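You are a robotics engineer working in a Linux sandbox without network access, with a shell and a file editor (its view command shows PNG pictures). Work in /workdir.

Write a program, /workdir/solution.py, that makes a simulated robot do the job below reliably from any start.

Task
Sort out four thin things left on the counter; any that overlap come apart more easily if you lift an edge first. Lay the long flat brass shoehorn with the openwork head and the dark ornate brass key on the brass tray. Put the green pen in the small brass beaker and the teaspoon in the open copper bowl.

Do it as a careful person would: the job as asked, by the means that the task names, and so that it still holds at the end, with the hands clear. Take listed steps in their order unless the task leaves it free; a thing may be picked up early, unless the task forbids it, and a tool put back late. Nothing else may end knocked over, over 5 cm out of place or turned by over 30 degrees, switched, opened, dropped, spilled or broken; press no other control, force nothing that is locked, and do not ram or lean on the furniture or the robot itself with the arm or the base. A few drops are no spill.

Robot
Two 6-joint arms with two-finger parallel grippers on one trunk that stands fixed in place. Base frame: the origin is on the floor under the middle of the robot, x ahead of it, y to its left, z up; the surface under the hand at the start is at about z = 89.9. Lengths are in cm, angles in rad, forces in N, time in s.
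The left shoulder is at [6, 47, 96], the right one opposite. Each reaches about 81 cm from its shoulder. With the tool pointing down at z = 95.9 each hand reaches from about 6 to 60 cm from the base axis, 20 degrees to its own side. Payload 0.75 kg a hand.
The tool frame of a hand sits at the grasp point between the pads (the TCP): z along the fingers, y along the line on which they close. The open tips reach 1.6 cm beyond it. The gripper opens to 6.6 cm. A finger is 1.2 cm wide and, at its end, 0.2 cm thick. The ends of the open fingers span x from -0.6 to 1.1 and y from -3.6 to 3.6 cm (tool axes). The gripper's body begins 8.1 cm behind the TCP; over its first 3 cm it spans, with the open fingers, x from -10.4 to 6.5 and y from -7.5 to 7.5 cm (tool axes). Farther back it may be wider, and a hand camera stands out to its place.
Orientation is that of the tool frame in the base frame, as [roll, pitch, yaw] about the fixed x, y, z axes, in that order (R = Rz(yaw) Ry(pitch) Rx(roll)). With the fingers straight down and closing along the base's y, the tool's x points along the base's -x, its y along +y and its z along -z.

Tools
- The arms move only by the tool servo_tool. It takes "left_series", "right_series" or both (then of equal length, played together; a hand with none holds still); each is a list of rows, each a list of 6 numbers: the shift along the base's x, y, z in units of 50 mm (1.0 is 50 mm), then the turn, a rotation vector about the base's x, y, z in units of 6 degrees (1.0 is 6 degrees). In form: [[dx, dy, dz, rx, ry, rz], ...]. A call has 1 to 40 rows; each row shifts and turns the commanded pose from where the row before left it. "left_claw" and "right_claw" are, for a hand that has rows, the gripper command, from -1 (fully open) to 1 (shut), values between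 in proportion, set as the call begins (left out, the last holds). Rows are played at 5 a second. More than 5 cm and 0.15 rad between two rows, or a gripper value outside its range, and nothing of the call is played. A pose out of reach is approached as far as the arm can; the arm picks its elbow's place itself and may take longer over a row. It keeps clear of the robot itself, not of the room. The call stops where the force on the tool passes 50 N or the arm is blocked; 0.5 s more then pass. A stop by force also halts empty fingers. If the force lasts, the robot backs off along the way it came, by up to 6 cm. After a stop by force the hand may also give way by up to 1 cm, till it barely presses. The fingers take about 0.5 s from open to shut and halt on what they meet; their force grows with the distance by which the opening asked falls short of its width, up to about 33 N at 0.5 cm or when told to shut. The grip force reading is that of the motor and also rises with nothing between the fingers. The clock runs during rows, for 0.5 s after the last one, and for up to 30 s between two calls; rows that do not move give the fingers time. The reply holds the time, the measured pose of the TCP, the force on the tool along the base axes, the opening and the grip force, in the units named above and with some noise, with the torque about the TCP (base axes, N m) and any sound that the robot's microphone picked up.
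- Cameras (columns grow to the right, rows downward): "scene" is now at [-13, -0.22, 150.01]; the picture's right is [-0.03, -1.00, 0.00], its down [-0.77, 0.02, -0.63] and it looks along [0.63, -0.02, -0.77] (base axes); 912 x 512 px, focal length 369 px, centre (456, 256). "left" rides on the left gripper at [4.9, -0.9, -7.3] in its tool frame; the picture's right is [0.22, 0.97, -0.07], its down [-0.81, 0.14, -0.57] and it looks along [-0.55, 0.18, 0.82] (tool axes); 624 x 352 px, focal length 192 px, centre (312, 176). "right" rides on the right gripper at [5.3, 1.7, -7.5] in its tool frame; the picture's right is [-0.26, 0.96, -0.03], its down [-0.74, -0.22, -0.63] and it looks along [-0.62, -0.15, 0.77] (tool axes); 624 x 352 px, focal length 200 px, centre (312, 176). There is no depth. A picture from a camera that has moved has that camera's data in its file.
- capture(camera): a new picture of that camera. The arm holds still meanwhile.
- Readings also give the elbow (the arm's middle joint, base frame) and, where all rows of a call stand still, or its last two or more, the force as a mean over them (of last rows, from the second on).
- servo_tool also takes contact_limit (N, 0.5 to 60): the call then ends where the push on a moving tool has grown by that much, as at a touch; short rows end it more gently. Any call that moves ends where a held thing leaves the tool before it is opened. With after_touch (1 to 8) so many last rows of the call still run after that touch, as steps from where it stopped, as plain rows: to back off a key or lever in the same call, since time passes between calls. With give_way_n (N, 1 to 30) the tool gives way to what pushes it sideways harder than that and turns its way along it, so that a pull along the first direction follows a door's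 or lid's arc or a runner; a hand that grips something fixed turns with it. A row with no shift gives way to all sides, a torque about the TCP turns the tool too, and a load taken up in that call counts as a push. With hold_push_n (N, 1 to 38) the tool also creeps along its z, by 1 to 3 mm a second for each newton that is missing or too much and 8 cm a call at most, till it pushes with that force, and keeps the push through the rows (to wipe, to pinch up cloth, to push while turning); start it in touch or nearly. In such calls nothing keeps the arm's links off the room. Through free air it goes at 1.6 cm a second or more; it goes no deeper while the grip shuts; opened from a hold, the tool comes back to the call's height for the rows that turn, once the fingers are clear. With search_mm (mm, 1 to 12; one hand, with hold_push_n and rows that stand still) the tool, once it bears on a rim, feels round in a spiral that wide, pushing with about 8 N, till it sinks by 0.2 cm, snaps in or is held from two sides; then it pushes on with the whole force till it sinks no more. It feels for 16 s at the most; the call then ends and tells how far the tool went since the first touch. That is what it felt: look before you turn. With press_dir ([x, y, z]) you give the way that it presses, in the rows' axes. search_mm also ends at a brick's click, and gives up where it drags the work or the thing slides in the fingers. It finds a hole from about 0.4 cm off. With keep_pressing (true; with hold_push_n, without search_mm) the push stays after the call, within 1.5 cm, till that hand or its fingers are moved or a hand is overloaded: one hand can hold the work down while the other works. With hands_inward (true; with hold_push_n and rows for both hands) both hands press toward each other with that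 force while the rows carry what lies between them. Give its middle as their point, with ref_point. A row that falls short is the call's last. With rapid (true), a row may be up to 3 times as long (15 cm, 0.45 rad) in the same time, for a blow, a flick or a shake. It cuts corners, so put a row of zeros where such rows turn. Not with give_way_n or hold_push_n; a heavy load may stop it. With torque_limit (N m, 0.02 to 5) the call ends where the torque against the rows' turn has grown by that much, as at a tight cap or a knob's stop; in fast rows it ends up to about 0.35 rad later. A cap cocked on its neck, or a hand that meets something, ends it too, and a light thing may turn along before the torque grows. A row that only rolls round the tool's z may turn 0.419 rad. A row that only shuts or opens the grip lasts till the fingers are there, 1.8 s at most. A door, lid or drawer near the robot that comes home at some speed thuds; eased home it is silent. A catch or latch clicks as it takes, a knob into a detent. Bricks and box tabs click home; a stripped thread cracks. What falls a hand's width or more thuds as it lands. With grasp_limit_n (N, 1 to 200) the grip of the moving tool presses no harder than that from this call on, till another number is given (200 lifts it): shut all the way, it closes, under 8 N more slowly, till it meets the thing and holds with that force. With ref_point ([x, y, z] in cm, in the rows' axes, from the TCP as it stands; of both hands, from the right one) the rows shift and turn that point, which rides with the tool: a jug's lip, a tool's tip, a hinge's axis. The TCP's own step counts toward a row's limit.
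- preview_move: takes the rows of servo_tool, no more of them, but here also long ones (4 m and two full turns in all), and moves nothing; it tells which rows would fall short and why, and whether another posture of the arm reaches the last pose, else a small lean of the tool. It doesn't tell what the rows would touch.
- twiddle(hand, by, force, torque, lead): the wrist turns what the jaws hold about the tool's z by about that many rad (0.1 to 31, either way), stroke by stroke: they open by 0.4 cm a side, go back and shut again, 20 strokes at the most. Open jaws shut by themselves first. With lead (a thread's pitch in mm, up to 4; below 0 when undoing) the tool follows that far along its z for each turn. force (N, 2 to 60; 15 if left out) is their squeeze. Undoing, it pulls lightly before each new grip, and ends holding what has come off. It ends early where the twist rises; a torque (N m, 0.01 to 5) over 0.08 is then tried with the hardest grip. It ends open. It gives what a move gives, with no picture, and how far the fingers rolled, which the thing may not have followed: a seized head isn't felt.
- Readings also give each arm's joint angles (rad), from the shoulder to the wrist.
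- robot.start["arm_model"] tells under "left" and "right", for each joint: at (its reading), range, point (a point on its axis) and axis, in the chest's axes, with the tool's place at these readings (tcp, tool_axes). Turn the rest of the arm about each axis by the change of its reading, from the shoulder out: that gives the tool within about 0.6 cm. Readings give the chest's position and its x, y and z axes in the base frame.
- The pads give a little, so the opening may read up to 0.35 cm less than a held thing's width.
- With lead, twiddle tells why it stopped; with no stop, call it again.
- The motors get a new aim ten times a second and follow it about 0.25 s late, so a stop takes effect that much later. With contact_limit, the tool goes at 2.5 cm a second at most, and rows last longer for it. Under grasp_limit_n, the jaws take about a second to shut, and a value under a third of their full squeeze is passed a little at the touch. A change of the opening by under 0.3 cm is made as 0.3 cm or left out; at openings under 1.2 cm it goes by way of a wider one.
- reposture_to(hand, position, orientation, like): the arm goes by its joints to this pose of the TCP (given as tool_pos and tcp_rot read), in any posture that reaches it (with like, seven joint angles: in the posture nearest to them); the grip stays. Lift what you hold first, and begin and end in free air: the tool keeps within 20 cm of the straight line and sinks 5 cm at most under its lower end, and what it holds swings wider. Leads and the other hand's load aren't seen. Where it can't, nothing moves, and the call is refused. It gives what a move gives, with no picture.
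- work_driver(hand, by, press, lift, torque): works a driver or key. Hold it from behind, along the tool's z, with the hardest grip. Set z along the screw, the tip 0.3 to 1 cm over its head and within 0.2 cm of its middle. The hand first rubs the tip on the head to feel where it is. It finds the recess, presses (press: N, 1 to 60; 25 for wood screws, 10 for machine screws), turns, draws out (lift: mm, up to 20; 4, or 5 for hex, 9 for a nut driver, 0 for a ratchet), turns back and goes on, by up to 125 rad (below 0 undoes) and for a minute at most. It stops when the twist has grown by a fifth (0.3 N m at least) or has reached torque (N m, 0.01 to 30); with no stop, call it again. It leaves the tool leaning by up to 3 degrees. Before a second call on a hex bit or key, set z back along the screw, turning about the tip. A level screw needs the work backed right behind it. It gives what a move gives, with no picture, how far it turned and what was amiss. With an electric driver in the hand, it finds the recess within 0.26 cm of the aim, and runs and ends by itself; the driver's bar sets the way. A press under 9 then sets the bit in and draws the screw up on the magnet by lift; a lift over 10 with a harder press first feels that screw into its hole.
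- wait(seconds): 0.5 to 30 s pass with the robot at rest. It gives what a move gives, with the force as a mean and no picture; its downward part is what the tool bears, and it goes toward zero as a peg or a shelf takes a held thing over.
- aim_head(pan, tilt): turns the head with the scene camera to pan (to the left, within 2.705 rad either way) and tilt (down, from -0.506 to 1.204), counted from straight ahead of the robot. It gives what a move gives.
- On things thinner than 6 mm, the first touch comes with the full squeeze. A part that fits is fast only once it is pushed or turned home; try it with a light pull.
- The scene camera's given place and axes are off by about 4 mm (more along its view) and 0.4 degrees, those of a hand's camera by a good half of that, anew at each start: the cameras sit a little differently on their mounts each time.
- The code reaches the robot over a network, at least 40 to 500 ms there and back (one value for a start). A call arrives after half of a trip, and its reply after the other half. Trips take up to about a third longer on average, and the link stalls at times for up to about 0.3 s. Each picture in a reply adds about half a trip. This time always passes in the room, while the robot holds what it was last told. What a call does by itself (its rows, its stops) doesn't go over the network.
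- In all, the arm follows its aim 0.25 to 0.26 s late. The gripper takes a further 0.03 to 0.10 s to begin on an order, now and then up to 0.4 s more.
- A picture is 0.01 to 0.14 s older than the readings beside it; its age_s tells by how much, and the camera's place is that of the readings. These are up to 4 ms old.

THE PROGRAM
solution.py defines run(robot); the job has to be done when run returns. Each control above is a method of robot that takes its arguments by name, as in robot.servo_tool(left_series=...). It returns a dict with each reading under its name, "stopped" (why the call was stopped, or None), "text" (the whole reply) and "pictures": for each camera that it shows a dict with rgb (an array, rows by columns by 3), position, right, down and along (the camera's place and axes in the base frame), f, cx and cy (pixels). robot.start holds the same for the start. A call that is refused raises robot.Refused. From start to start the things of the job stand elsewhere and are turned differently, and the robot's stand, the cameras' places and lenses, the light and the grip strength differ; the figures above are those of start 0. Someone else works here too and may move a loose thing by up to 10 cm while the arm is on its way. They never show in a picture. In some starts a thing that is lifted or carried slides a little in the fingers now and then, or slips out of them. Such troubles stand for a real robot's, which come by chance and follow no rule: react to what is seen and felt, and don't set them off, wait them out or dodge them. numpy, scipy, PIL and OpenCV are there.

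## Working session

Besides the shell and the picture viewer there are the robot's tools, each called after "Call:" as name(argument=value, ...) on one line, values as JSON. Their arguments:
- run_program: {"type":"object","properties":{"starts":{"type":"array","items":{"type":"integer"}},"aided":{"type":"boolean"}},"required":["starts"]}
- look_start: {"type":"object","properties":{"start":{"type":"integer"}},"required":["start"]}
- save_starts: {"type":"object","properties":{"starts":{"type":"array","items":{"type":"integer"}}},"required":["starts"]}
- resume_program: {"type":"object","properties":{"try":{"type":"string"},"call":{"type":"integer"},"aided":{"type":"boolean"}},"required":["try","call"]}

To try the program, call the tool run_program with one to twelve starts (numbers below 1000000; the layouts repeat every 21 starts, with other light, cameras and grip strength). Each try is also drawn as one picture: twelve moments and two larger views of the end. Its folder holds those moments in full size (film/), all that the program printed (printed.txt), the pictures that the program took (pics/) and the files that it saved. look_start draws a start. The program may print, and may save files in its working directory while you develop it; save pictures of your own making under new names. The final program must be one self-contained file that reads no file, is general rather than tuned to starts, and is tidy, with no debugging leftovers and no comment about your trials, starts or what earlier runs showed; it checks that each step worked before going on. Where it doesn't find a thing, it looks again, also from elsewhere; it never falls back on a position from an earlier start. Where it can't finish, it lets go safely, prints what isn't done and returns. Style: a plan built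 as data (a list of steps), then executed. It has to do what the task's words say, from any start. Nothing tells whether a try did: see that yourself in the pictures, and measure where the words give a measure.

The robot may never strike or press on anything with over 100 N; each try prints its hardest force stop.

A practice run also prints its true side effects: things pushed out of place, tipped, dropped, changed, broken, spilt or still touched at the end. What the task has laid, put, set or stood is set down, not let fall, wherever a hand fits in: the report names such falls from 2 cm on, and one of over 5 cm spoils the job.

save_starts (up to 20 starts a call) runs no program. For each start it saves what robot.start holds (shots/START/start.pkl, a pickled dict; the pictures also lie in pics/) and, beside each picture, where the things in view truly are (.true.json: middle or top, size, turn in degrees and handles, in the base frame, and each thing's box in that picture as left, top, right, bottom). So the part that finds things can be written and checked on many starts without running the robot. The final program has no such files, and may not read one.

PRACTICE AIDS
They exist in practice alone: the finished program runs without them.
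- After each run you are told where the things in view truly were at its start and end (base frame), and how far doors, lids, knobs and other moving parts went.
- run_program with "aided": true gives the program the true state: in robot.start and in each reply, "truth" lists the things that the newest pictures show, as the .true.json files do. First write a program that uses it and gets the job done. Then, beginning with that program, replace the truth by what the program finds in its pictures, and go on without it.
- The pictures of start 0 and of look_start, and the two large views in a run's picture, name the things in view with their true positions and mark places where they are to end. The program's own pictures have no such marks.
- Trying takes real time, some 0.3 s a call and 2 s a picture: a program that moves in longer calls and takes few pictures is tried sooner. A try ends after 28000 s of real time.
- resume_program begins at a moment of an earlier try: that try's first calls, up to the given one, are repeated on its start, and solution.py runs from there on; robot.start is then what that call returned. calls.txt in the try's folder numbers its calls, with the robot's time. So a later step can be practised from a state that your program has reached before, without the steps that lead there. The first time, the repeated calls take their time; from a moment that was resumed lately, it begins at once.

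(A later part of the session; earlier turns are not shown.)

Call:
run_program(starts=[189,190,191,192,193,194,195,196,197,198,199,205], aided=true)

```text
start 189: the program ran to its end; ended at 302 s after 191 calls; force stops 0; side effects: none; picture: runs/024_start189/film.png
truly, at the start (base frame, cm): brass big key middle [44.7, -24.6, 90.2], turned -96.0 degrees; tarnished brass tray middle [62.5, -28.8, 90.7], turned -101.0 degrees; teaspoon middle [52.8, -11.9, 90.6], turned -96.0 degrees; copper weighing bowl middle [63.3, -4.6, 92.4], turned -6.0 degrees; brass shoehorn middle [46.4, -12.4, 90.2], turned -16.0 degrees; pen middle [43.4, 4.5, 90.4], turned 163.0 degrees; brass beaker middle [57.8, 22.2, 93.7], turned -98.0 degrees; gift card middle [49.2, 75.4, 90.0], turned -16.0 degrees
truly, at the end (base frame, cm): brass big key middle [59.7, -24.0, 90.5], turned -27.0 degrees; tarnished brass tray middle [62.5, -28.7, 90.7], turned -101.0 degrees; teaspoon middle [64.7, -2.9, 93.6], turned -148.0 degrees; copper weighing bowl middle [63.3, -4.6, 92.4], turned -6.0 degrees; brass shoehorn middle [63.0, -28.6, 90.7], turned -42.0 degrees; pen middle [56.9, 20.3, 97.1], turned -115.0 degrees; brass beaker middle [57.8, 22.2, 93.7], turned -98.0 degrees; guarantee card middle [63.4, -46.1, 90.0], turned -6.0 degrees; gift card middle [49.2, 75.4, 90.0], turned -16.0 degrees
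truly, parts that move: right stock cupboard door turns from 0 (shut) to 108 (open) degrees: 0 at the start, 0 to 0 on the way, 0 at the end; counter kettle bail turns from 0 (shut) to 70 (open) degrees: 0 at the start, 0 to 0 on the way, 0 at the end; left hot plate heat dial turns from 210 (shut) to 0 (open) degrees: 210 at the start, 210 to 210 on the way, 210 at the end; left stock cupboard door turns from 0 (shut) to 108 (open) degrees: 0 at the start, 0 to 0 on the way, 0 at the end; shop scale tare button slides from 0 (shut) to 2 (open) mm: -0 at the start, -0 to -0 on the way, -0 at the end; card reader enter key slides from 0 (shut) to 2 (open) mm: -0 at the start, -0 to -0 on the way, -0 at the end; counter pressure cooker yoke turns from 0 (shut) to 70 (open) degrees: 0 at the start, 0 to 0 on the way, 0 at the end
Done: shoehorn to the tray
Done: key to the tray
Done: pen to the beaker
Done: teaspoon to the bowl

start 190: the program ran to its end; ended at 433 s after 218 calls; force stops 0; side effects: teaspoon was dropped, not set down; teaspoon was let fall 11 cm into its place; picture: runs/024_start190/film.png
truly, at the start (base frame, cm): brass big key middle [49.2, -23.4, 89.7], turned -83.0 degrees; tarnished brass tray middle [67.7, -24.6, 90.2], turned -85.0 degrees; teaspoon middle [54.2, -9.2, 90.2], turned -83.0 degrees; copper weighing bowl middle [64.8, 2.1, 92.0], turned 83.0 degrees; brass shoehorn middle [48.2, -11.1, 89.7], turned -3.0 degrees; pen middle [34.4, 16.5, 90.0], turned -87.0 degrees; brass beaker middle [58.8, 22.2, 93.2], turned 84.0 degrees
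truly, at the end (base frame, cm): brass big key middle [64.2, -20.7, 90.0], turned -17.0 degrees; tarnished brass tray middle [67.7, -24.6, 90.2], turned -85.0 degrees; teaspoon middle [65.4, 4.6, 93.2], turned -75.0 degrees; copper weighing bowl middle [64.8, 2.1, 92.0], turned 83.0 degrees; brass shoehorn middle [68.1, -24.1, 90.3], turned -25.0 degrees; pen middle [59.3, 20.3, 96.7], turned 106.0 degrees; brass beaker middle [58.8, 22.1, 93.2], turned 84.0 degrees; coin middle [51.2, 64.0, 89.6], turned -83.0 degrees; gift card middle [31.7, 75.2, 89.5], turned -3.0 degrees; coin middle [55.2, 65.0, 89.6], turned -83.0 degrees; card reader cancel key middle [52.7, 72.4, 91.9], slid to -0.0 (shut 0.0, open 0.2)
truly, parts that move: card reader enter key slides from 0 (shut) to 2 (open) mm: -0 at the start, -0 to -0 on the way, -0 at the end; card reader cancel key slides from 0 (shut) to 2 (open) mm: -0 at the start, -0 to -0 on the way, -0 at the end; card reader five key slides from 0 (shut) to 2 (open) mm: -0 at the start, -0 to -0 on the way, -0 at the end; shop scale tare button slides from 0 (shut) to 2 (open) mm: -0 at the start, -0 to -0 on the way, -0 at the end; left stock cupboard door turns from 0 (shut) to 108 (open) degrees: 0 at the start, 0 to 0 on the way, 0 at the end; counter kettle bail turns from 0 (shut) to 70 (open) degrees: 0 at the start, 0 to 0 on the way, 0 at the end; right stock cupboard door turns from 0 (shut) to 108 (open) degrees: 0 at the start, 0 to 0 on the way, 0 at the end; left hot plate heat dial turns from 210 (shut) to 0 (open) degrees: 210 at the start, 210 to 210 on the way, 210 at the end
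The key: it is not where it was seen
The key: stopped in row 5 (right hand): the held thing left the tool; the commanded pose is now the measured one
The teaspoon: it is not between the fingers
Done: shoehorn to the tray
Done: key to the tray
Done: pen to the beaker
Done: teaspoon to the bowl

start 191: the program ran to its end; ended at 364 s after 206 calls; force stops 0; side effects: teaspoon was dropped, not set down; teaspoon was let fall 9 cm into its place; picture: runs/024_start191/film.png
truly, at the start (base frame, cm): brass big key middle [44.0, -12.4, 90.2], turned -85.0 degrees; tarnished brass tray middle [61.0, -12.7, 90.7], turned -97.0 degrees; teaspoon middle [49.6, 1.6, 90.7], turned -85.0 degrees; copper weighing bowl middle [56.5, 10.4, 92.5], turned -80.0 degrees; brass shoehorn middle [43.4, -0.1, 90.2], turned -5.0 degrees; pen middle [37.0, 25.6, 90.5], turned -71.0 degrees; brass beaker middle [58.0, 21.9, 93.7], turned 89.0 degrees
truly, at the end (base frame, cm): brass big key middle [58.2, -9.3, 90.5], turned -22.0 degrees; tarnished brass tray middle [61.0, -12.6, 90.7], turned -97.0 degrees; teaspoon middle [58.4, 11.3, 93.6], turned -173.0 degrees; copper weighing bowl middle [56.5, 10.4, 92.5], turned -80.0 degrees; brass shoehorn middle [61.3, -12.6, 90.8], turned -37.0 degrees; pen middle [58.2, 19.8, 97.0], turned 93.0 degrees; brass beaker middle [58.0, 21.9, 93.7], turned 89.0 degrees; coin middle [49.3, 74.8, 90.1], turned 95.0 degrees; coin middle [53.2, 75.7, 90.1], turned -85.0 degrees
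truly, parts that move: shop scale tare button slides from 0 (shut) to 2 (open) mm: -0 at the start, -0 to -0 on the way, -0 at the end; card reader enter key slides from 0 (shut) to 2 (open) mm: -0 at the start, -0 to -0 on the way, -0 at the end; counter kettle bail turns from 0 (shut) to 70 (open) degrees: 0 at the start, 0 to 0 on the way, 0 at the end; left hot plate heat dial turns from 210 (shut) to 0 (open) degrees: 210 at the start, 210 to 210 on the way, 210 at the end; right stock cupboard door turns from 0 (shut) to 108 (open) degrees: 0 at the start, 0 to 0 on the way, 0 at the end; left stock cupboard door turns from 0 (shut) to 108 (open) degrees: 0 at the start, 0 to 0 on the way, 0 at the end; counter pressure cooker yoke turns from 0 (shut) to 70 (open) degrees: 0 at the start, 0 to 0 on the way, 0 at the end; counter clamp spindle slides from 0 (shut) to 16 (open) mm: -0 at the start, -0 to -0 on the way, -0 at the end
The shoehorn: stopped in row 5 (right hand): the held thing left the tool; the commanded pose is now the measured one
The key: stopped in row 2 (right hand): the held thing left the tool; the commanded pose is now the measured one
The teaspoon: it is not between the fingers
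Done: shoehorn to the tray
Done: key to the tray
Done: pen to the beaker
Done: teaspoon to the bowl

start 192: the program ran to its end; ended at 295 s after 185 calls; force stops 0; side effects: teaspoon was let fall 2 cm into its place; picture: runs/024_start192/film.png
truly, at the start (base frame, cm): brass big key middle [41.5, -16.3, 90.5], turned -91.0 degrees; tarnished brass tray middle [59.7, -17.7, 91.0], turned -95.0 degrees; teaspoon middle [48.5, -3.0, 90.9], turned -91.0 degrees; copper weighing bowl middle [60.2, 2.9, 92.7], turned -29.0 degrees; brass shoehorn middle [42.2, -4.0, 90.5], turned -11.0 degrees; pen middle [33.6, 2.2, 90.7], turned -119.0 degrees; brass beaker middle [50.4, 19.3, 94.0], turned -9.0 degrees
truly, at the end (base frame, cm): brass big key middle [56.6, -13.8, 90.8], turned -18.0 degrees; tarnished brass tray middle [59.7, -17.7, 91.0], turned -95.0 degrees; teaspoon middle [61.9, 4.2, 93.8], turned -131.0 degrees; copper weighing bowl middle [60.2, 2.9, 92.7], turned -29.0 degrees; brass shoehorn middle [60.0, -17.6, 91.0], turned -35.0 degrees; pen middle [50.0, 17.2, 97.3], turned 81.0 degrees; brass beaker middle [50.4, 19.2, 94.0], turned -9.0 degrees; mug middle [63.4, -57.7, 95.0], turned 109.0 degrees; guarantee card middle [61.8, -36.2, 90.3], turned -1.0 degrees; coin middle [55.8, 69.9, 90.3], turned -91.0 degrees; steel teapot lid middle [62.2, -72.7, 101.5], turned 29.0 degrees
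truly, parts that move: right stock cupboard door turns from 0 (shut) to 108 (open) degrees: 0 at the start, 0 to 0 on the way, 0 at the end; counter kettle bail turns from 0 (shut) to 70 (open) degrees: 0 at the start, 0 to 0 on the way, 0 at the end; left hot plate heat dial turns from 210 (shut) to 0 (open) degrees: 210 at the start, 210 to 210 on the way, 210 at the end; shop scale tare button slides from 0 (shut) to 2 (open) mm: -0 at the start, -0 to -0 on the way, -0 at the end; counter pressure cooker yoke turns from 0 (shut) to 70 (open) degrees: 0 at the start, 0 to 0 on the way, 0 at the end; counter clamp spindle slides from 0 (shut) to 16 (open) mm: -0 at the start, -0 to -0 on the way, -0 at the end
Done: shoehorn to the tray
Done: key to the tray
Done: pen to the beaker
Done: teaspoon to the bowl

start 193: the program ran to its end; ended at 375 s after 214 calls; force stops 0; side effects: none; picture: runs/024_start193/film.png
truly, at the start (base frame, cm): brass big key middle [42.9, -20.0, 90.5], turned -89.0 degrees; tarnished brass tray middle [61.6, -21.5, 91.0], turned -89.0 degrees; teaspoon middle [49.3, -6.3, 91.0], turned -89.0 degrees; copper weighing bowl middle [59.2, 4.2, 92.7], turned 7.0 degrees; brass shoehorn middle [43.1, -7.7, 90.5], turned -9.0 degrees; pen middle [28.9, 0.7, 90.7], turned -83.0 degrees; brass beaker middle [54.0, 28.2, 94.0], turned 165.0 degrees
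truly, at the end (base frame, cm): brass big key middle [58.9, -26.3, 90.8], turned -157.0 degrees; tarnished brass tray middle [61.5, -21.6, 91.0], turned -89.0 degrees; teaspoon middle [60.6, 5.7, 93.9], turned -145.0 degrees; copper weighing bowl middle [59.2, 4.2, 92.7], turned 7.0 degrees; brass shoehorn middle [62.1, -22.1, 91.1], turned -149.0 degrees; pen middle [54.4, 26.3, 97.5], turned 104.0 degrees; brass beaker middle [54.1, 28.1, 94.0], turned 165.0 degrees; coin middle [53.5, 66.8, 90.4], turned -89.0 degrees; gift card middle [35.2, 79.9, 90.3], turned -9.0 degrees; coin middle [57.5, 67.4, 90.4], turned -89.0 degrees; card reader enter key middle [56.3, 71.7, 92.7], slid to -0.0 (shut 0.0, open 0.2); guarantee card middle [64.0, -39.0, 90.4], turned 1.0 degrees; card reader cancel key middle [55.8, 75.0, 92.7], slid to -0.0 (shut 0.0, open 0.2); mug middle [66.5, -60.4, 95.0], turned 111.0 degrees
truly, parts that move: card reader cancel key slides from 0 (shut) to 2 (open) mm: -0 at the start, -0 to -0 on the way, -0 at the end; shop scale tare button slides from 0 (shut) to 2 (open) mm: -0 at the start, -0 to -0 on the way, -0 at the end; left stock cupboard door turns from 0 (shut) to 108 (open) degrees: 0 at the start, 0 to 0 on the way, 0 at the end; counter kettle bail turns from 0 (shut) to 70 (open) degrees: 0 at the start, 0 to 0 on the way, 0 at the end; right stock cupboard door turns from 0 (shut) to 108 (open) degrees: 0 at the start, 0 to 0 on the way, 0 at the end; left hot plate heat dial turns from 210 (shut) to 0 (open) degrees: 210 at the start, 210 to 210 on the way, 210 at the end; counter pressure cooker yoke turns from 0 (shut) to 70 (open) degrees: 0 at the start, 0 to 0 on the way, 0 at the end; counter clamp spindle slides from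 0 (shut) to 16 (open) mm: -0 at the start, -0 to -0 on the way, -0 at the end
The teaspoon: it is not between the fingers
Done: shoehorn to the tray
Done: key to the tray
Done: pen to the beaker
Done: teaspoon to the bowl

start 194: the program ran to its end; ended at 308 s after 193 calls; force stops 0; side effects: teaspoon was let fall 2 cm into its place; picture: runs/024_start194/film.png
truly, at the start (base frame, cm): brass big key middle [46.0, -18.8, 91.2], turned -86.0 degrees; tarnished brass tray middle [64.8, -19.4, 91.7], turned -86.0 degrees; teaspoon middle [51.7, -4.9, 91.6], turned -86.0 degrees; copper weighing bowl middle [59.7, 1.1, 93.4], turned -80.0 degrees; brass shoehorn middle [45.6, -6.5, 91.2], turned -6.0 degrees; pen middle [40.7, 9.4, 91.4], turned 53.0 degrees; brass beaker middle [62.7, 13.2, 94.7], turned -13.0 degrees
truly, at the end (base frame, cm): brass big key middle [60.4, -15.9, 91.5], turned -8.0 degrees; tarnished brass tray middle [64.8, -19.4, 91.7], turned -86.0 degrees; teaspoon middle [61.0, 3.0, 94.6], turned -134.0 degrees; copper weighing bowl middle [59.7, 1.1, 93.4], turned -80.0 degrees; brass shoehorn middle [64.9, -19.4, 91.7], turned -26.0 degrees; pen middle [64.1, 11.7, 98.0], turned 130.0 degrees; brass beaker middle [62.7, 13.2, 94.7], turned -13.0 degrees; coin middle [52.2, 68.4, 91.0], turned 94.0 degrees; gift card middle [33.2, 80.5, 91.0], turned -6.0 degrees; coin middle [56.1, 69.2, 91.0], turned 94.0 degrees; card reader enter key middle [54.7, 73.4, 93.4], slid to -0.0 (shut 0.0, open 0.2); card reader cancel key middle [54.0, 76.6, 93.4], slid to -0.0 (shut 0.0, open 0.2)
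truly, parts that move: card reader enter key slides from 0 (shut) to 2 (open) mm: -0 at the start, -0 to -0 on the way, -0 at the end; card reader cancel key slides from 0 (shut) to 2 (open) mm: -0 at the start, -0 to -0 on the way, -0 at the end; card reader five key slides from 0 (shut) to 2 (open) mm: -0 at the start, -0 to -0 on the way, -0 at the end; right stock cupboard door turns from 0 (shut) to 108 (open) degrees: 0 at the start, 0 to 0 on the way, 0 at the end; counter kettle bail turns from 0 (shut) to 70 (open) degrees: 0 at the start, 0 to 0 on the way, 0 at the end; left hot plate heat dial turns from 210 (shut) to 0 (open) degrees: 210 at the start, 210 to 210 on the way, 210 at the end; counter pressure cooker yoke turns from 0 (shut) to 70 (open) degrees: 0 at the start, 0 to 0 on the way, 0 at the end; counter clamp spindle slides from 0 (shut) to 16 (open) mm: -0 at the start, -0 to -0 on the way, -0 at the end
Done: shoehorn to the tray
Done: key to the tray
Done: pen to the beaker
Done: teaspoon to the bowl

start 195: the program ran to its end; ended at 403 s after 230 calls; force stops 0; side effects: none; picture: runs/024_start195/film.png
truly, at the start (base frame, cm): brass big key middle [44.9, -18.5, 90.4], turned -86.0 degrees; tarnished brass tray middle [62.6, -17.8, 90.9], turned -97.0 degrees; teaspoon middle [50.6, -4.5, 90.9], turned -86.0 degrees; copper weighing bowl middle [60.1, 5.8, 92.7], turned -133.0 degrees; brass shoehorn middle [44.5, -6.2, 90.5], turned -6.0 degrees; pen middle [33.5, 20.5, 90.7], turned 128.0 degrees; brass beaker middle [56.1, 18.8, 93.9], turned 72.0 degrees
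truly, at the end (base frame, cm): brass big key middle [59.1, -14.0, 90.7], turned -23.0 degrees; tarnished brass tray middle [62.3, -17.9, 90.9], turned -97.0 degrees; teaspoon middle [35.9, 0.3, 90.9], turned -88.0 degrees; copper weighing bowl middle [68.2, 3.8, 92.7], turned -131.0 degrees; brass shoehorn middle [62.6, -17.9, 91.0], turned -37.0 degrees; pen middle [57.1, 16.9, 97.3], turned 108.0 degrees; brass beaker middle [56.1, 18.8, 93.9], turned 72.0 degrees; coin middle [50.9, 68.7, 90.3], turned -86.0 degrees; coin middle [54.8, 69.5, 90.3], turned 94.0 degrees; card reader enter key middle [53.5, 73.8, 92.6], slid to -0.0 (shut 0.0, open 0.2); gift card middle [31.9, 80.8, 90.2], turned -6.0 degrees; card reader cancel key middle [52.7, 77.0, 92.6], slid to -0.0 (shut 0.0, open 0.2)
truly, parts that move: card reader enter key slides from 0 (shut) to 2 (open) mm: -0 at the start, -0 to -0 on the way, -0 at the end; card reader five key slides from 0 (shut) to 2 (open) mm: -0 at the start, -0 to -0 on the way, -0 at the end; shop scale tare button slides from 0 (shut) to 2 (open) mm: -0 at the start, -0 to -0 on the way, -0 at the end; left stock cupboard door turns from 0 (shut) to 108 (open) degrees: 0 at the start, 0 to 0 on the way, 0 at the end; card reader cancel key slides from 0 (shut) to 2 (open) mm: -0 at the start, -0 to -0 on the way, -0 at the end; counter kettle bail turns from 0 (shut) to 70 (open) degrees: 0 at the start, 0 to 0 on the way, 0 at the end; left hot plate heat dial turns from 210 (shut) to 0 (open) degrees: 210 at the start, 210 to 210 on the way, 210 at the end; right stock cupboard door turns from 0 (shut) to 108 (open) degrees: 0 at the start, 0 to 0 on the way, 0 at the end
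The teaspoon: the bowl is no longer to be seen
The teaspoon: no hand can reach it and take it there
The teaspoon: no hand can reach it and take it there
The teaspoon: no hand can reach it and take it there
The teaspoon: no hand can reach it and take it there
The teaspoon: no hand can reach it and take it there
The teaspoon: no hand can reach it and take it there
The teaspoon: no hand can reach it and take it there
Done: shoehorn to the tray
Done: key to the tray
Done: pen to the beaker
Not done: teaspoon to the bowl

start 196: the program ran to its end; ended at 302 s after 188 calls; force stops 0; side effects: none; picture: runs/024_start196/film.png
truly, at the start (base frame, cm): brass big key middle [44.7, -10.7, 90.2], turned -86.0 degrees; tarnished brass tray middle [61.6, -11.7, 90.7], turned -96.0 degrees; teaspoon middle [50.4, 3.3, 90.7], turned -86.0 degrees; copper weighing bowl middle [63.7, 9.6, 92.5], turned 115.0 degrees; brass shoehorn middle [44.2, 1.6, 90.2], turned -6.0 degrees; pen middle [34.5, 17.0, 90.5], turned 16.0 degrees; brass beaker middle [61.2, 24.3, 93.7], turned -168.0 degrees
truly, at the end (base frame, cm): brass big key middle [57.8, -7.7, 90.5], turned -18.0 degrees; tarnished brass tray middle [61.6, -11.7, 90.7], turned -96.0 degrees; teaspoon middle [63.5, 7.7, 93.5], turned 80.0 degrees; copper weighing bowl middle [63.7, 9.6, 92.5], turned 115.0 degrees; brass shoehorn middle [61.5, -11.5, 91.2], turned -32.0 degrees; pen middle [61.9, 22.2, 97.0], turned 106.0 degrees; brass beaker middle [61.2, 24.2, 93.7], turned -168.0 degrees; coin middle [50.6, 76.5, 90.1], turned -86.0 degrees
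truly, parts that move: right stock cupboard door turns from 0 (shut) to 108 (open) degrees: 0 at the start, 0 to 0 on the way, 0 at the end; counter kettle bail turns from 0 (shut) to 70 (open) degrees: -0 at the start, -0 to -0 on the way, -0 at the end; right hot plate heat dial turns from 210 (shut) to 0 (open) degrees: 210 at the start, 210 to 210 on the way, 210 at the end; left hot plate heat dial turns from 210 (shut) to 0 (open) degrees: 210 at the start, 210 to 210 on the way, 210 at the end; counter pressure cooker yoke turns from 0 (shut) to 70 (open) degrees: 0 at the start, 0 to 0 on the way, 0 at the end; counter clamp spindle slides from 0 (shut) to 16 (open) mm: -0 at the start, -0 to -0 on the way, -0 at the end; counter pressure cooker clamp screw turns from 0 (shut) to 1080 (open) degrees: -0 at the start, -0 to -0 on the way, -0 at the end; shop scale tare button slides from 0 (shut) to 2 (open) mm: -0 at the start, -0 to -0 on the way, -0 at the end
Done: shoehorn to the tray
Done: key to the tray
Done: pen to the beaker
Done: teaspoon to the bowl

start 197: the program ran to its end; ended at 303 s after 193 calls; force stops 0; side effects: none; picture: runs/024_start197/film.png
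truly, at the start (base frame, cm): brass big key middle [48.7, -27.6, 90.7], turned -83.0 degrees; tarnished brass tray middle [67.5, -27.5, 91.2], turned -83.0 degrees; teaspoon middle [53.9, -13.5, 91.1], turned -83.0 degrees; copper weighing bowl middle [60.2, -4.5, 92.9], turned -86.0 degrees; brass shoehorn middle [47.8, -15.3, 90.7], turned -3.0 degrees; pen middle [33.5, -6.0, 90.9], turned 84.0 degrees; brass beaker middle [66.3, 6.1, 94.2], turned 121.0 degrees; gift card middle [31.9, 71.1, 90.5], turned -3.0 degrees; coin middle [51.4, 59.7, 90.5], turned -83.0 degrees; card reader enter key middle [53.7, 64.9, 92.9], slid to -0.0 (shut 0.0, open 0.2); coin middle [55.3, 60.7, 90.5], turned -83.0 degrees; card reader cancel key middle [52.9, 68.1, 92.9], slid to -0.0 (shut 0.0, open 0.2); card reader five key middle [56.4, 67.3, 93.5], slid to -0.0 (shut 0.0, open 0.2)
truly, at the end (base frame, cm): brass big key middle [63.6, -24.0, 91.0], turned -6.0 degrees; tarnished brass tray middle [67.5, -27.5, 91.2], turned -83.0 degrees; teaspoon middle [61.6, -1.3, 94.4], turned -110.0 degrees; copper weighing bowl middle [60.2, -4.5, 92.9], turned -86.0 degrees; brass shoehorn middle [67.9, -27.0, 91.2], turned -23.0 degrees; pen middle [66.3, 4.1, 97.6], turned -104.0 degrees; brass beaker middle [66.8, 6.1, 94.2], turned 121.0 degrees; gift card middle [31.9, 71.1, 90.5], turned -3.0 degrees; coin middle [51.4, 59.7, 90.5], turned -83.0 degrees; card reader enter key middle [53.7, 64.9, 92.9], slid to -0.0 (shut 0.0, open 0.2); coin middle [55.3, 60.7, 90.5], turned -83.0 degrees; card reader cancel key middle [52.9, 68.1, 92.9], slid to -0.0 (shut 0.0, open 0.2); card reader five key middle [56.4, 67.3, 93.5], slid to -0.0 (shut 0.0, open 0.2)
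truly, parts that move: card reader enter key slides from 0 (shut) to 2 (open) mm: -0 at the start, -0 to -0 on the way, -0 at the end; card reader cancel key slides from 0 (shut) to 2 (open) mm: -0 at the start, -0 to -0 on the way, -0 at the end; card reader five key slides from 0 (shut) to 2 (open) mm: -0 at the start, -0 to -0 on the way, -0 at the end; right stock cupboard door turns from 0 (shut) to 108 (open) degrees: 0 at the start, 0 to 0 on the way, 0 at the end; counter kettle bail turns from 0 (shut) to 70 (open) degrees: 0 at the start, 0 to 0 on the way, 0 at the end; left hot plate heat dial turns from 210 (shut) to 0 (open) degrees: 210 at the start, 210 to 210 on the way, 210 at the end; counter clamp spindle slides from 0 (shut) to 16 (open) mm: -0 at the start, -0 to -0 on the way, -0 at the end; counter pressure cooker yoke turns from 0 (shut) to 70 (open) degrees: 0 at the start, 0 to 0 on the way, 0 at the end
Done: shoehorn to the tray
Done: key to the tray
Done: pen to the beaker
Done: teaspoon to the bowl

start 198: the program ran to its end; ended at 410 s after 252 calls; force stops 0; side effects: none; picture: runs/024_start198/film.png
truly, at the start (base frame, cm): brass big key middle [43.6, -6.5, 89.3], turned -95.0 degrees; tarnished brass tray middle [62.1, -10.0, 89.8], turned -95.0 degrees; teaspoon middle [51.5, 6.4, 89.7], turned -95.0 degrees; copper weighing bowl middle [59.1, 13.4, 91.5], turned -79.0 degrees; brass shoehorn middle [45.1, 5.7, 89.3], turned -15.0 degrees; pen middle [36.6, 25.5, 89.5], turned 82.0 degrees; brass beaker middle [65.8, 23.7, 92.8], turned -153.0 degrees; steel teapot lid middle [60.7, -64.1, 100.3], turned 25.0 degrees; mug middle [62.9, -49.2, 93.8], turned 105.0 degrees; steel teapot middle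 [60.7, -64.1, 94.5], turned 25.0 degrees; top right unit drawer middle [49.0, -56.1, 76.9], slid to 0.0 (shut 0.0, open 47.5)
truly, at the end (base frame, cm): brass big key middle [57.7, -6.8, 89.6], turned -175.0 degrees; tarnished brass tray middle [61.4, -10.4, 89.8], turned -93.0 degrees; teaspoon middle [61.0, 13.5, 92.6], turned 165.0 degrees; copper weighing bowl middle [58.8, 13.5, 91.5], turned -79.0 degrees; brass shoehorn middle [61.8, -10.1, 89.8], turned -33.0 degrees; pen middle [65.2, 21.7, 96.1], turned 72.0 degrees; brass beaker middle [65.8, 23.6, 92.8], turned -153.0 degrees; steel teapot lid middle [60.7, -64.1, 100.3], turned 25.0 degrees; mug middle [62.9, -49.2, 93.8], turned 105.0 degrees; steel teapot middle [60.7, -64.1, 94.5], turned 25.0 degrees
truly, parts that move: top right unit drawer slides from 0 (shut) to 475 (open) mm: 0 at the start, 0 to 0 on the way, 0 at the end; counter samovar tap key turns from 0 (shut) to 90 (open) degrees: 0 at the start, 0 to 0 on the way, 0 at the end; left stock cupboard door turns from 0 (shut) to 108 (open) degrees: 0 at the start, 0 to 0 on the way, 0 at the end; counter kettle bail turns from 0 (shut) to 70 (open) degrees: 0 at the start, 0 to 0 on the way, 0 at the end; left hot plate heat dial turns from 210 (shut) to 0 (open) degrees: 210 at the start, 210 to 210 on the way, 210 at the end; right stock cupboard door turns from 0 (shut) to 108 (open) degrees: 0 at the start, 0 to 0 on the way, 0 at the end; counter clamp spindle slides from 0 (shut) to 16 (open) mm: -0 at the start, -0 to -0 on the way, -0 at the end; counter pressure cooker yoke turns from 0 (shut) to 70 (open) degrees: 0 at the start, 0 to 0 on the way, 0 at the end
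The key: it is not where it was seen
Done: shoehorn to the tray
Done: key to the tray
Done: pen to the beaker
Done: teaspoon to the bowl

start 199: the program ran to its end; ended at 353 s after 189 calls; force stops 0; side effects: teaspoon was let fall 2 cm into its place; picture: runs/024_start199/film.png
truly, at the start (base frame, cm): brass big key middle [38.2, -15.1, 90.4], turned -91.0 degrees; tarnished brass tray middle [56.8, -17.5, 90.9], turned -91.0 degrees; teaspoon middle [45.2, -1.7, 90.8], turned -91.0 degrees; copper weighing bowl middle [57.3, 3.4, 92.6], turned 59.0 degrees; brass shoehorn middle [38.9, -2.8, 90.4], turned -11.0 degrees; pen middle [33.7, 25.6, 90.6], turned -140.0 degrees; brass beaker middle [57.3, 25.2, 93.9], turned 54.0 degrees
truly, at the end (base frame, cm): brass big key middle [53.6, -12.8, 90.7], turned -17.0 degrees; tarnished brass tray middle [56.8, -17.4, 90.9], turned -91.0 degrees; teaspoon middle [59.7, 4.3, 93.8], turned -158.0 degrees; copper weighing bowl middle [57.3, 3.4, 92.6], turned 59.0 degrees; brass shoehorn middle [57.3, -17.1, 91.0], turned -31.0 degrees; pen middle [56.5, 23.3, 97.3], turned 78.0 degrees; brass beaker middle [57.3, 25.1, 93.9], turned 54.0 degrees; mug middle [60.1, -56.5, 94.9], turned 109.0 degrees; steel teapot lid middle [58.8, -71.5, 101.4], turned 29.0 degrees; guarantee card middle [58.5, -35.0, 90.3], turned -1.0 degrees; coin middle [52.6, 71.1, 90.2], turned -91.0 degrees; steel teapot middle [58.7, -71.5, 95.6], turned 29.0 degrees; coin middle [56.6, 71.6, 90.2], turned 89.0 degrees
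truly, parts that move: top right unit drawer slides from 0 (shut) to 475 (open) mm: 0 at the start, 0 to 0 on the way, 0 at the end; card reader enter key slides from 0 (shut) to 2 (open) mm: -0 at the start, -0 to -0 on the way, -0 at the end; counter kettle bail turns from 0 (shut) to 70 (open) degrees: 0 at the start, 0 to 0 on the way, 0 at the end; right stock cupboard door turns from 0 (shut) to 108 (open) degrees: 0 at the start, 0 to 0 on the way, 0 at the end; left hot plate heat dial turns from 210 (shut) to 0 (open) degrees: 210 at the start, 210 to 210 on the way, 210 at the end; shop scale tare button slides from 0 (shut) to 2 (open) mm: -0 at the start, -0 to -0 on the way, -0 at the end; left stock cupboard door turns from 0 (shut) to 108 (open) degrees: 0 at the start, 0 to 0 on the way, 0 at the end; counter clamp spindle slides from 0 (shut) to 16 (open) mm: -0 at the start, -0 to -0 on the way, -0 at the end
Done: shoehorn to the tray
Done: key to the tray
Done: pen to the beaker
Done: teaspoon to the bowl

start 205: the program ran to its end; ended at 369 s after 221 calls; force stops 0; side effects: none; picture: runs/024_start205/film.png
truly, at the start (base frame, cm): brass big key middle [44.8, -15.1, 90.7], turned -96.0 degrees; tarnished brass tray middle [63.2, -19.2, 91.2], turned -96.0 degrees; teaspoon middle [53.0, -2.5, 91.1], turned -96.0 degrees; copper weighing bowl middle [61.5, 4.5, 92.9], turned -98.0 degrees; brass shoehorn middle [46.7, -2.9, 90.7], turned -16.0 degrees; pen middle [48.6, 19.6, 90.9], turned -1.0 degrees; brass beaker middle [62.8, 19.6, 94.2], turned -91.0 degrees
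truly, at the end (base frame, cm): brass big key middle [60.5, -14.5, 91.0], turned -22.0 degrees; tarnished brass tray middle [63.1, -19.2, 91.2], turned -97.0 degrees; teaspoon middle [62.6, 6.5, 94.1], turned -143.0 degrees; copper weighing bowl middle [61.5, 4.5, 92.9], turned -97.0 degrees; brass shoehorn middle [63.6, -18.8, 91.3], turned -37.0 degrees; pen middle [62.6, 17.5, 97.6], turned 93.0 degrees; brass beaker middle [62.8, 19.6, 94.2], turned -91.0 degrees; mug middle [62.8, -58.4, 95.2], turned 104.0 degrees; steel teapot lid middle [60.1, -73.2, 101.7], turned 24.0 degrees; guarantee card middle [63.2, -36.8, 90.6], turned -6.0 degrees
truly, parts that move: top right unit drawer slides from 0 (shut) to 475 (open) mm: 0 at the start, 0 to 0 on the way, 0 at the end; counter kettle bail turns from 0 (shut) to 70 (open) degrees: 0 at the start, 0 to 0 on the way, 0 at the end; right stock cupboard door turns from 0 (shut) to 108 (open) degrees: 0 at the start, 0 to 0 on the way, 0 at the end; left hot plate heat dial turns from 210 (shut) to 0 (open) degrees: 210 at the start, 210 to 210 on the way, 210 at the end; shop scale tare button slides from 0 (shut) to 2 (open) mm: -0 at the start, -0 to -0 on the way, -0 at the end; left stock cupboard door turns from 0 (shut) to 108 (open) degrees: 0 at the start, 0 to 0 on the way, 0 at the end; counter clamp spindle slides from 0 (shut) to 16 (open) mm: -0 at the start, -0 to -0 on the way, -0 at the end; counter pressure cooker yoke turns from 0 (shut) to 70 (open) degrees: 0 at the start, 0 to 0 on the way, 0 at the end
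The shoehorn: stopped in row 5 (right hand): the held thing left the tool; the commanded pose is now the measured one
Done: shoehorn to the tray
Done: key to the tray
Done: pen to the beaker
Done: teaspoon to the bowl
```

```bash
cd /workdir && ls && wc -l src/*.py && cat src/e_job.py
```

```text
dev.py
e.py
ed.py
ev.py
mk.sh
mkclose.py
mkset.py
mock.py
mont.py
pics
probe_head.txt
rep.py
runs
shots
solution.py
src
src_v15
src_v21
src_v23
src_v24
start0
sv.py
t1.py
t10.py
t11.py
t12.py
t13.py
t14.py
t15.py
t16.py
t17.py
t18.py
t19.py
t2.py
t20.py
t21.py
t22.py
t23.py
t24.py
t25.py
t26.py
t27.py
t28.py
t29.py
t3.py
t30.py
t31.py
t32.py
t4.py
t5.py
t6.py
t7.py
t8.py
t9.py
tmp
trace.py
x.py
  103 src/a_base.py
  223 src/b_vision.py
  170 src/c_arm.py
  291 src/d_plan.py
   64 src/e_aided.py
  343 src/e_job.py
   34 src/x_exp.py
    6 src/z_blind.py
   49 src/z_spy.py
 1283 total


# ---------------------------------------------------------------- the job

ROUGH_LEVEL = 90.0
MOST_ATTEMPTS = 9
EMPTY = 0.06  # the opening of jaws that have shut on nothing
PLAINEST_FIRST = ["pen", "teaspoon", "shoehorn", "key"]
# The least score of a match that is expected there, that is found by searching, that needs no second look,
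# and that holds against signs to the contrary.
FAINT, CLEAR, SURE, STRONG = 0.15, 0.25, 0.33, 0.42
UNSEEN = Match(0.0, None)
IN_HAND, IN_VESSEL = 0.2, {"beaker": 0.05, "bowl": 0.2}


@contextmanager
def noted(action):
    """Prints a setback in an action and goes on."""
    try:
        yield
    except Setback as setback:
        print(f"{action}: {setback}")


class Job:
    def __init__(self, robot):
        self.robot = robot
        left, right = self.arms = Arm(robot, "left"), Arm(robot, "right")
        left.other, right.other = right, left
        self.world = World(ROUGH_LEVEL, robot.start["pictures"]["scene"]["position"])
        self.scene_offset = np.zeros(3)
        self.last_known = {}
        self.misses = {name: [] for name in ITEMS}
        self.failed_grasps = {name: [] for name in ITEMS}
        self.held = self.route = None
        self.level_is_felt = False

    def picture(self, camera):
        return self.robot.capture(camera=camera)["pictures"][camera]

    def scene_view(self):
        view = View(self.picture("scene"), self.scene_offset)
        for arm in self.arms:
            centres, radii = arm.outline(arm.pose, arm.opening)
            view.hide_balls(centres, radii + 1.3)
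        return view

    def hand_view(self, arm):
        view = View(self.picture(arm.side))
        view.hide_fingers(arm)
        return view

    def close_view(self, arm, place):
        """A picture from a hand that points at a place from above, leaning the more the farther off that is."""
        lean = np.clip(1.3 * (apart(place, shift(*arm.shoulder)) - 45), 0, 35)
        over = (place @ turn("z", arm.angles(place @ DOWN)[0]) @ shift(-2 - 18 * np.tan(np.radians(lean)), 0, 18)
                @ turn("y", -lean) @ DOWN)
        with noted("Looking with a hand"):
            self.travel(arm, arm.within_reach(over, 57))
        view = self.hand_view(arm)
        self.tidy_up()
        return view

    def whereabouts(self, name):
        """Where to look for a thing: where it was last, or else among the other items."""
        others = [pose for other, pose in self.last_known.items() if other in ITEMS] or [WORKSPACE]
        return shift(*self.last_known.get(name, np.mean(others, 0))[:2, 3], self.world.level)

    def survey(self, steps):
        """Finds things anew, with the hands' cameras where the head's leaves doubt; gives the first step not done."""
        found, filled = {}, set()
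        self.read(self.scene_view(), found, filled)
        for step in steps:
            for name, least in ((step.place, CLEAR), (step.item, STRONG if self.misses[step.item] else SURE)):
                place = self.whereabouts(name)
                for arm in sorted(self.arms, key=lambda arm: length(arm.wrist(place))):
                    if step.place not in filled and found.get(name, UNSEEN).score < least:
                        self.read(self.close_view(arm, place), found, filled, only=name)
            if not self.is_done(step):
                return step
        return None

    def read(self, view, found, filled, only=None):
        """Adds what a view shows to the things found and to the vessels that hold their item."""
        whole = copy.deepcopy(view)
        for name in [*LANDMARKS, *PLAINEST_FIRST]:
            if only in (None, name):
                inside = self.sighting_in_vessel(whole, name, found)
                if inside:
                    view.hide_thing(name, inside.pose)
                match = self.best_sighting(view, name, found) if name in ITEMS else view.find(name, self.world.level)
                if match.score > max(STRONG if self.was_put_in_vessel(name) else CLEAR, found.get(name, UNSEEN).score):
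                    found[name], self.last_known[name] = match, match.pose
                elif inside:
                    filled.add(PLACES[name])
                    found.pop(name, None)
            if name in found:
                view.hide_thing(name, found[name].pose, name in filled)
        self.world.poses, self.world.filled = {name: match.pose for name, match in found.items()}, set(filled)

    def was_put_in_vessel(self, name):
        return name in self.world.delivered and PLACES[name] in WALLS

    def sighting_in_vessel(self, view, name, found):
        """The match of an item in the vessel where it was put, if it is to be seen there."""
        vessel = PLACES.get(name)
        if not self.was_put_in_vessel(name) or vessel not in found:
            return None
        match = view.find_in_vessel(name, vessel, found[vessel].pose)
        return match if match.score > IN_VESSEL[vessel] else None

    def best_sighting(self, view, name, found):
        """The best match of an item: rather near its whereabouts, and not where the hand twice saw nothing."""
        view, near = copy.deepcopy(view), self.whereabouts(name)
        for first, second in zip(self.misses[name], self.misses[name][1:]):
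            if apart(first, second) < 2:
                view.hide_thing(name, second @ np.diag([1.2, 2, 1, 1]))
        matches = [view.find(name, self.world.level), view.find_around(name, near)]
        if "tray" in found:
            tray = found["tray"].pose
            score, pose = view.find_on_tray(name, tray)
            expected = name in self.world.delivered and PLACES[name] == "tray" and lies_on_tray(name, pose, tray)
            matches.append(Match(score + 0.15 * (expected and score > FAINT), pose))
        return best(Match(score - 0.1 * (apart(pose, near) > 16), pose) for score, pose in matches)

    def is_done(self, step):
        poses = self.world.poses
        if step.place != "tray":
            return step.place in self.world.filled
        return step.item in poses and "tray" in poses and lies_on_tray(step.item, poses[step.item], poses["tray"])

    def travel(self, arm, goal):
        if self.held:
            load = item_balls(self.held)
            load[:, :3] = apply(np.linalg.inv(self.route.grasp), load[:, :3])
            arm.follow(plan_path(self.world, arm, goal, arm.opening, load))
        else:
            arm.follow(plan_path(self.world, arm, goal, FULL_OPENING), FULL_OPENING)

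    def clear_view(self):
        for arm in self.arms:
            with noted(f"Clearing the view of the {arm.side} hand"):
                arm.move(arm.rest, stride=3)
        self.robot.aim_head(pan=0.0, tilt=0.8)

    def feel_level(self):
        """Feels for the counter's height at a free place between the things."""
        world = self.world
        world.mark_ground()
        poses = shift(*world.ground.T, world.level + FINGERTIP) @ DOWN
        crowding = excess(6, world.room(poses[:, :3, 3])) ** 2
        costs = np.array([crowding + tool_costs(world, arm, poses, HOVER, FULL_OPENING)
                          + np.abs(length(arm.wrist(poses)) - 48) / 10 for arm in self.arms])
        if not np.isfinite(costs).any():
            raise Setback("there is no free place to feel for the counter")
        side, index = np.unravel_index(costs.argmin(), costs.shape)
        arm = self.arms[side]
        self.travel(arm, shift(z=5) @ poses[index])
        arm.set_opening(0.6)
        if not any(arm.lower_to(shift(z=-depth) @ poses[index], reserve=2.0) for depth in (0, 3)):
            raise Setback("the counter is not to be felt")
        world.level, self.level_is_felt = arm.height - FINGERTIP, True

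    def sight(self, name, reach, least):
        """Finds an item with the hand's camera, near where it was; gives the tool pose that takes it."""
        route, expected = self.route, self.world.poses[name]
        expected = shift(z=min(route.arm.height - (expected @ route.grasp)[2, 3], 0)) @ expected
        match = self.hand_view(route.arm).find_close(name, expected, reach, route.grip.x)
        if match.score < least:
            self.misses[name].append(expected)
            raise Setback("it is not where it was seen")
        x, y, _ = apply(match.pose, [[route.grip.x, 0, 0]])[0]
        self.world.poses[name] = shift(x, y, expected[2, 3]) @ turn("z", heading(match.pose)) @ shift(-route.grip.x)
        goal = self.world.poses[name] @ route.grasp
        if apart(goal, route.arm.within_reach(goal)) > 0:
            raise Setback("it lies out of reach for this grasp")
        return goal

    def straddle(self, name):
        """Lowers the open fingers to the surface on either side of an item, steering by the hand's camera."""
        arm, grip = self.route.arm, self.route.grip
        goal = self.sight(name, (4, 3), CLEAR)
        arm.move(arm.within_reach(shift(*HOVER) @ goal), grip.opening, stride=1)
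        for _ in range(3):
            arm.lower_to(shift(z=1.6) @ self.sight(name, (3, 2.5), FAINT))
            goal = self.sight(name, (1.5, 1.5), FAINT)
            if arm.height > goal[2, 3] + 0.8 or apart(goal, arm.pose) < 0.8:
                arm.aim(goal, arm.command[2, 3])
                arm.lower_to(goal, reserve=1.0)
                goal = self.sight(name, (1.5, 1.5), FAINT)
                along, across, _ = apply(np.linalg.inv(arm.pose), [goal[:3, 3]])[0]
                if abs(along) < 0.8 and abs(across) < (grip.opening - ITEMS[name].width) / 2:
                    return
            arm.lift_off(2.5)
        self.failed_grasps[name].append(self.route.grasp)
        raise Setback("the fingers did not get round it")

    def calibrate(self, name, seen):
        """Shifts what the scene camera has found so that its match of an item agrees with the hand's."""
        poses = self.world.poses
        error = ((poses[name] - seen.pose) @ [self.route.grip.x, 0, 0, 1])[:3] * [1, 1, 0]
        if seen.score > CLEAR and length(self.scene_offset + error) < 3:
            self.scene_offset += error
            poses.update({other: shift(*error) @ poses[other] for other in poses.keys() - {name}})

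    def check_hold(self):
        opening = self.route.arm.opening
        if not EMPTY < opening < ITEMS[self.held].width + 0.6:
            self.failed_grasps[self.held].append(self.route.grasp)
            raise Setback("it sits badly in the fingers" if opening > EMPTY else "it is not between the fingers")

    def take(self, name):
        arm, pose = self.route.arm, self.world.poses[name]
        self.travel(arm, arm.within_reach(pose @ self.route.grasp @ shift(z=-10), 59))
        seen = self.scene_view().find_close(name, pose, (4, 3), self.route.grip.x)
        self.straddle(name)
        self.calibrate(name, seen)
        self.route = plan_spot(self.world, self.route, name, self.route.place)
        self.held = name
        self.world.delivered.discard(name)
        arm.set_opening(0)
        self.check_hold()
        arm.lift_off(3)
        self.check_hold()

    def has_moved(self, place, lowered):
        """Checks a place with the scene camera, past the arm, and notes where it has gone."""
        if place == "counter":
            return False
        view, known = self.scene_view(), self.world.poses[place]
        match, still = view.find(place, self.world.level), view.scores(place, known[None])[0]
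        way = apart(match.pose, known)
        if way > 1 + 2 * lowered and match.score > max(CLEAR, still + 0.1) + 0.15 * lowered:
            self.world.relocate(place, match.pose)
            return True
        if way > 2 and still < FAINT and not lowered:
            raise Setback(f"the {place} is no longer to be seen")
        return False

    def line_up(self):
        """Steers the held item's lower end over its spot by the scene camera, and notes where it hangs."""
        arm, name = self.route.arm, self.held
        end = [-5 * np.sign(self.route.grip.x), 0, ITEMS[name].height, 1]
        for _ in range(3):
            view, pose = View(self.picture("scene"), self.scene_offset), arm.pose @ np.linalg.inv(self.route.grasp)
            match = view.find_held(name, pose)
            error, ray = ((match.pose - pose) @ end)[:3], pose[:3, 3] - view.position
            error -= ray * (error @ ray) / (ray @ ray)
            if match.score < IN_HAND or length(error) < 0.5:
                return
            self.route = self.route._replace(grasp=np.linalg.inv(shift(*error) @ pose) @ arm.pose)
            arm.rise_to(arm.within_reach(self.route.above))

    def bring(self):
        """Carries the held item over its spot and lowers it, following the place if that is moved."""
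        arm, place = self.route.arm, self.route.place
        for _ in range(4):
            self.travel(arm, self.route.above)
            arm.rise_to(self.route.above)
            if place == "beaker":
                self.line_up()
            self.check_hold()
            if not self.has_moved(place, lowered=False):
                arm.lower_to(self.route.goal)
                if not self.has_moved(place, lowered=True) and arm.height < self.route.goal[2, 3] + 2.5:
                    return
                arm.lift_off(self.route.above[2, 3] - arm.height)
            self.route = plan_spot(self.world, self.route, self.held, place)
        raise Setback(f"it can't be lowered to its place at the {place}")

    def let_go(self):
        """Opens the fingers, and notes whether the item was last over its place."""
        arm, name = self.route.arm, self.held
        place = PLACES[name]
        last = arm.pose @ np.linalg.inv(self.route.grasp)
        if apart(last, self.world.poses[place]) < (WALLS[place][-1][0] + 1 if place in WALLS else 10):
            self.world.delivered.add(name)
        self.last_known[name], self.held = last, None
        del self.world.poses[name]
        arm.set_opening(min(max(release_opening(name), arm.opening + 0.8), FULL_OPENING))

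    def set_aside(self):
        """Lays the held item on the counter, or else on whatever is under it."""
        arm, floor = self.route.arm, self.world.level + FINGERTIP
        if arm.opening > EMPTY and arm.height > floor + 1.5:
            try:
                self.route = plan_spot(self.world, self.route, self.held, "counter")
                self.bring()
            except Setback:
                with noted(f"Setting the {self.held} down"):
                    if arm.opening > EMPTY:
                        arm.lower_to(shift(z=floor - arm.height) @ arm.pose)
        self.let_go()

    def park(self, arm):
        """Draws the empty hand out along its fingers and takes it to its rest."""
        level = abs(arm.pose[2, 2]) < 0.8 and arm.height > self.world.level + 4
        if level:
            arm.lift_off(0.6)
            arm.move(arm.command @ shift(z=-2), max(arm.opening, 2.5), stride=1)
        arm.lift_off(1.5 if level else 3)
        arm.move(arm.within_reach(shift(z=2) @ arm.command @ shift(z=-4), 59.5), stride=1)
        self.travel(arm, arm.rest)

    def carry_out(self, step):
        missing = [name for name in step if name not in self.world.poses]
        if missing:
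            raise Setback(f"the {missing[0]} is not to be seen")
        self.route = plan_route(self.world, self.arms, step, self.failed_grasps[step.item])
        self.take(step.item)
        self.bring()
        self.let_go()

    def tidy_up(self):
        """Sets down whatever is still held and takes the hands clear."""
        for _ in range(3):
            with noted("Taking the hands clear"):
                if self.held:
                    self.set_aside()
                for arm in self.arms:
                    if apart(arm.command, arm.rest) > 3:
                        self.park(arm)
                return

    def execute(self, plan):
        """Works through the plan; a fresh look after each attempt tells which step is the first not yet done."""
        attempts = Counter()
        while step := self.survey([step for step in plan if attempts[step] < MOST_ATTEMPTS]):
            attempts[step] += 1 if set(step) <= self.world.poses.keys() else 3
            with noted(f"The {step.item}"):
                if self.level_is_felt:
                    self.carry_out(step)
                else:
                    self.feel_level()
            self.tidy_up()


def run(robot):
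    job = Job(robot)
    job.clear_view()
    job.execute(PLAN)
    for step in PLAN:
        print(f"{'Done' if job.is_done(step) else 'Not done'}: {step.item} to the {step.place}")
```

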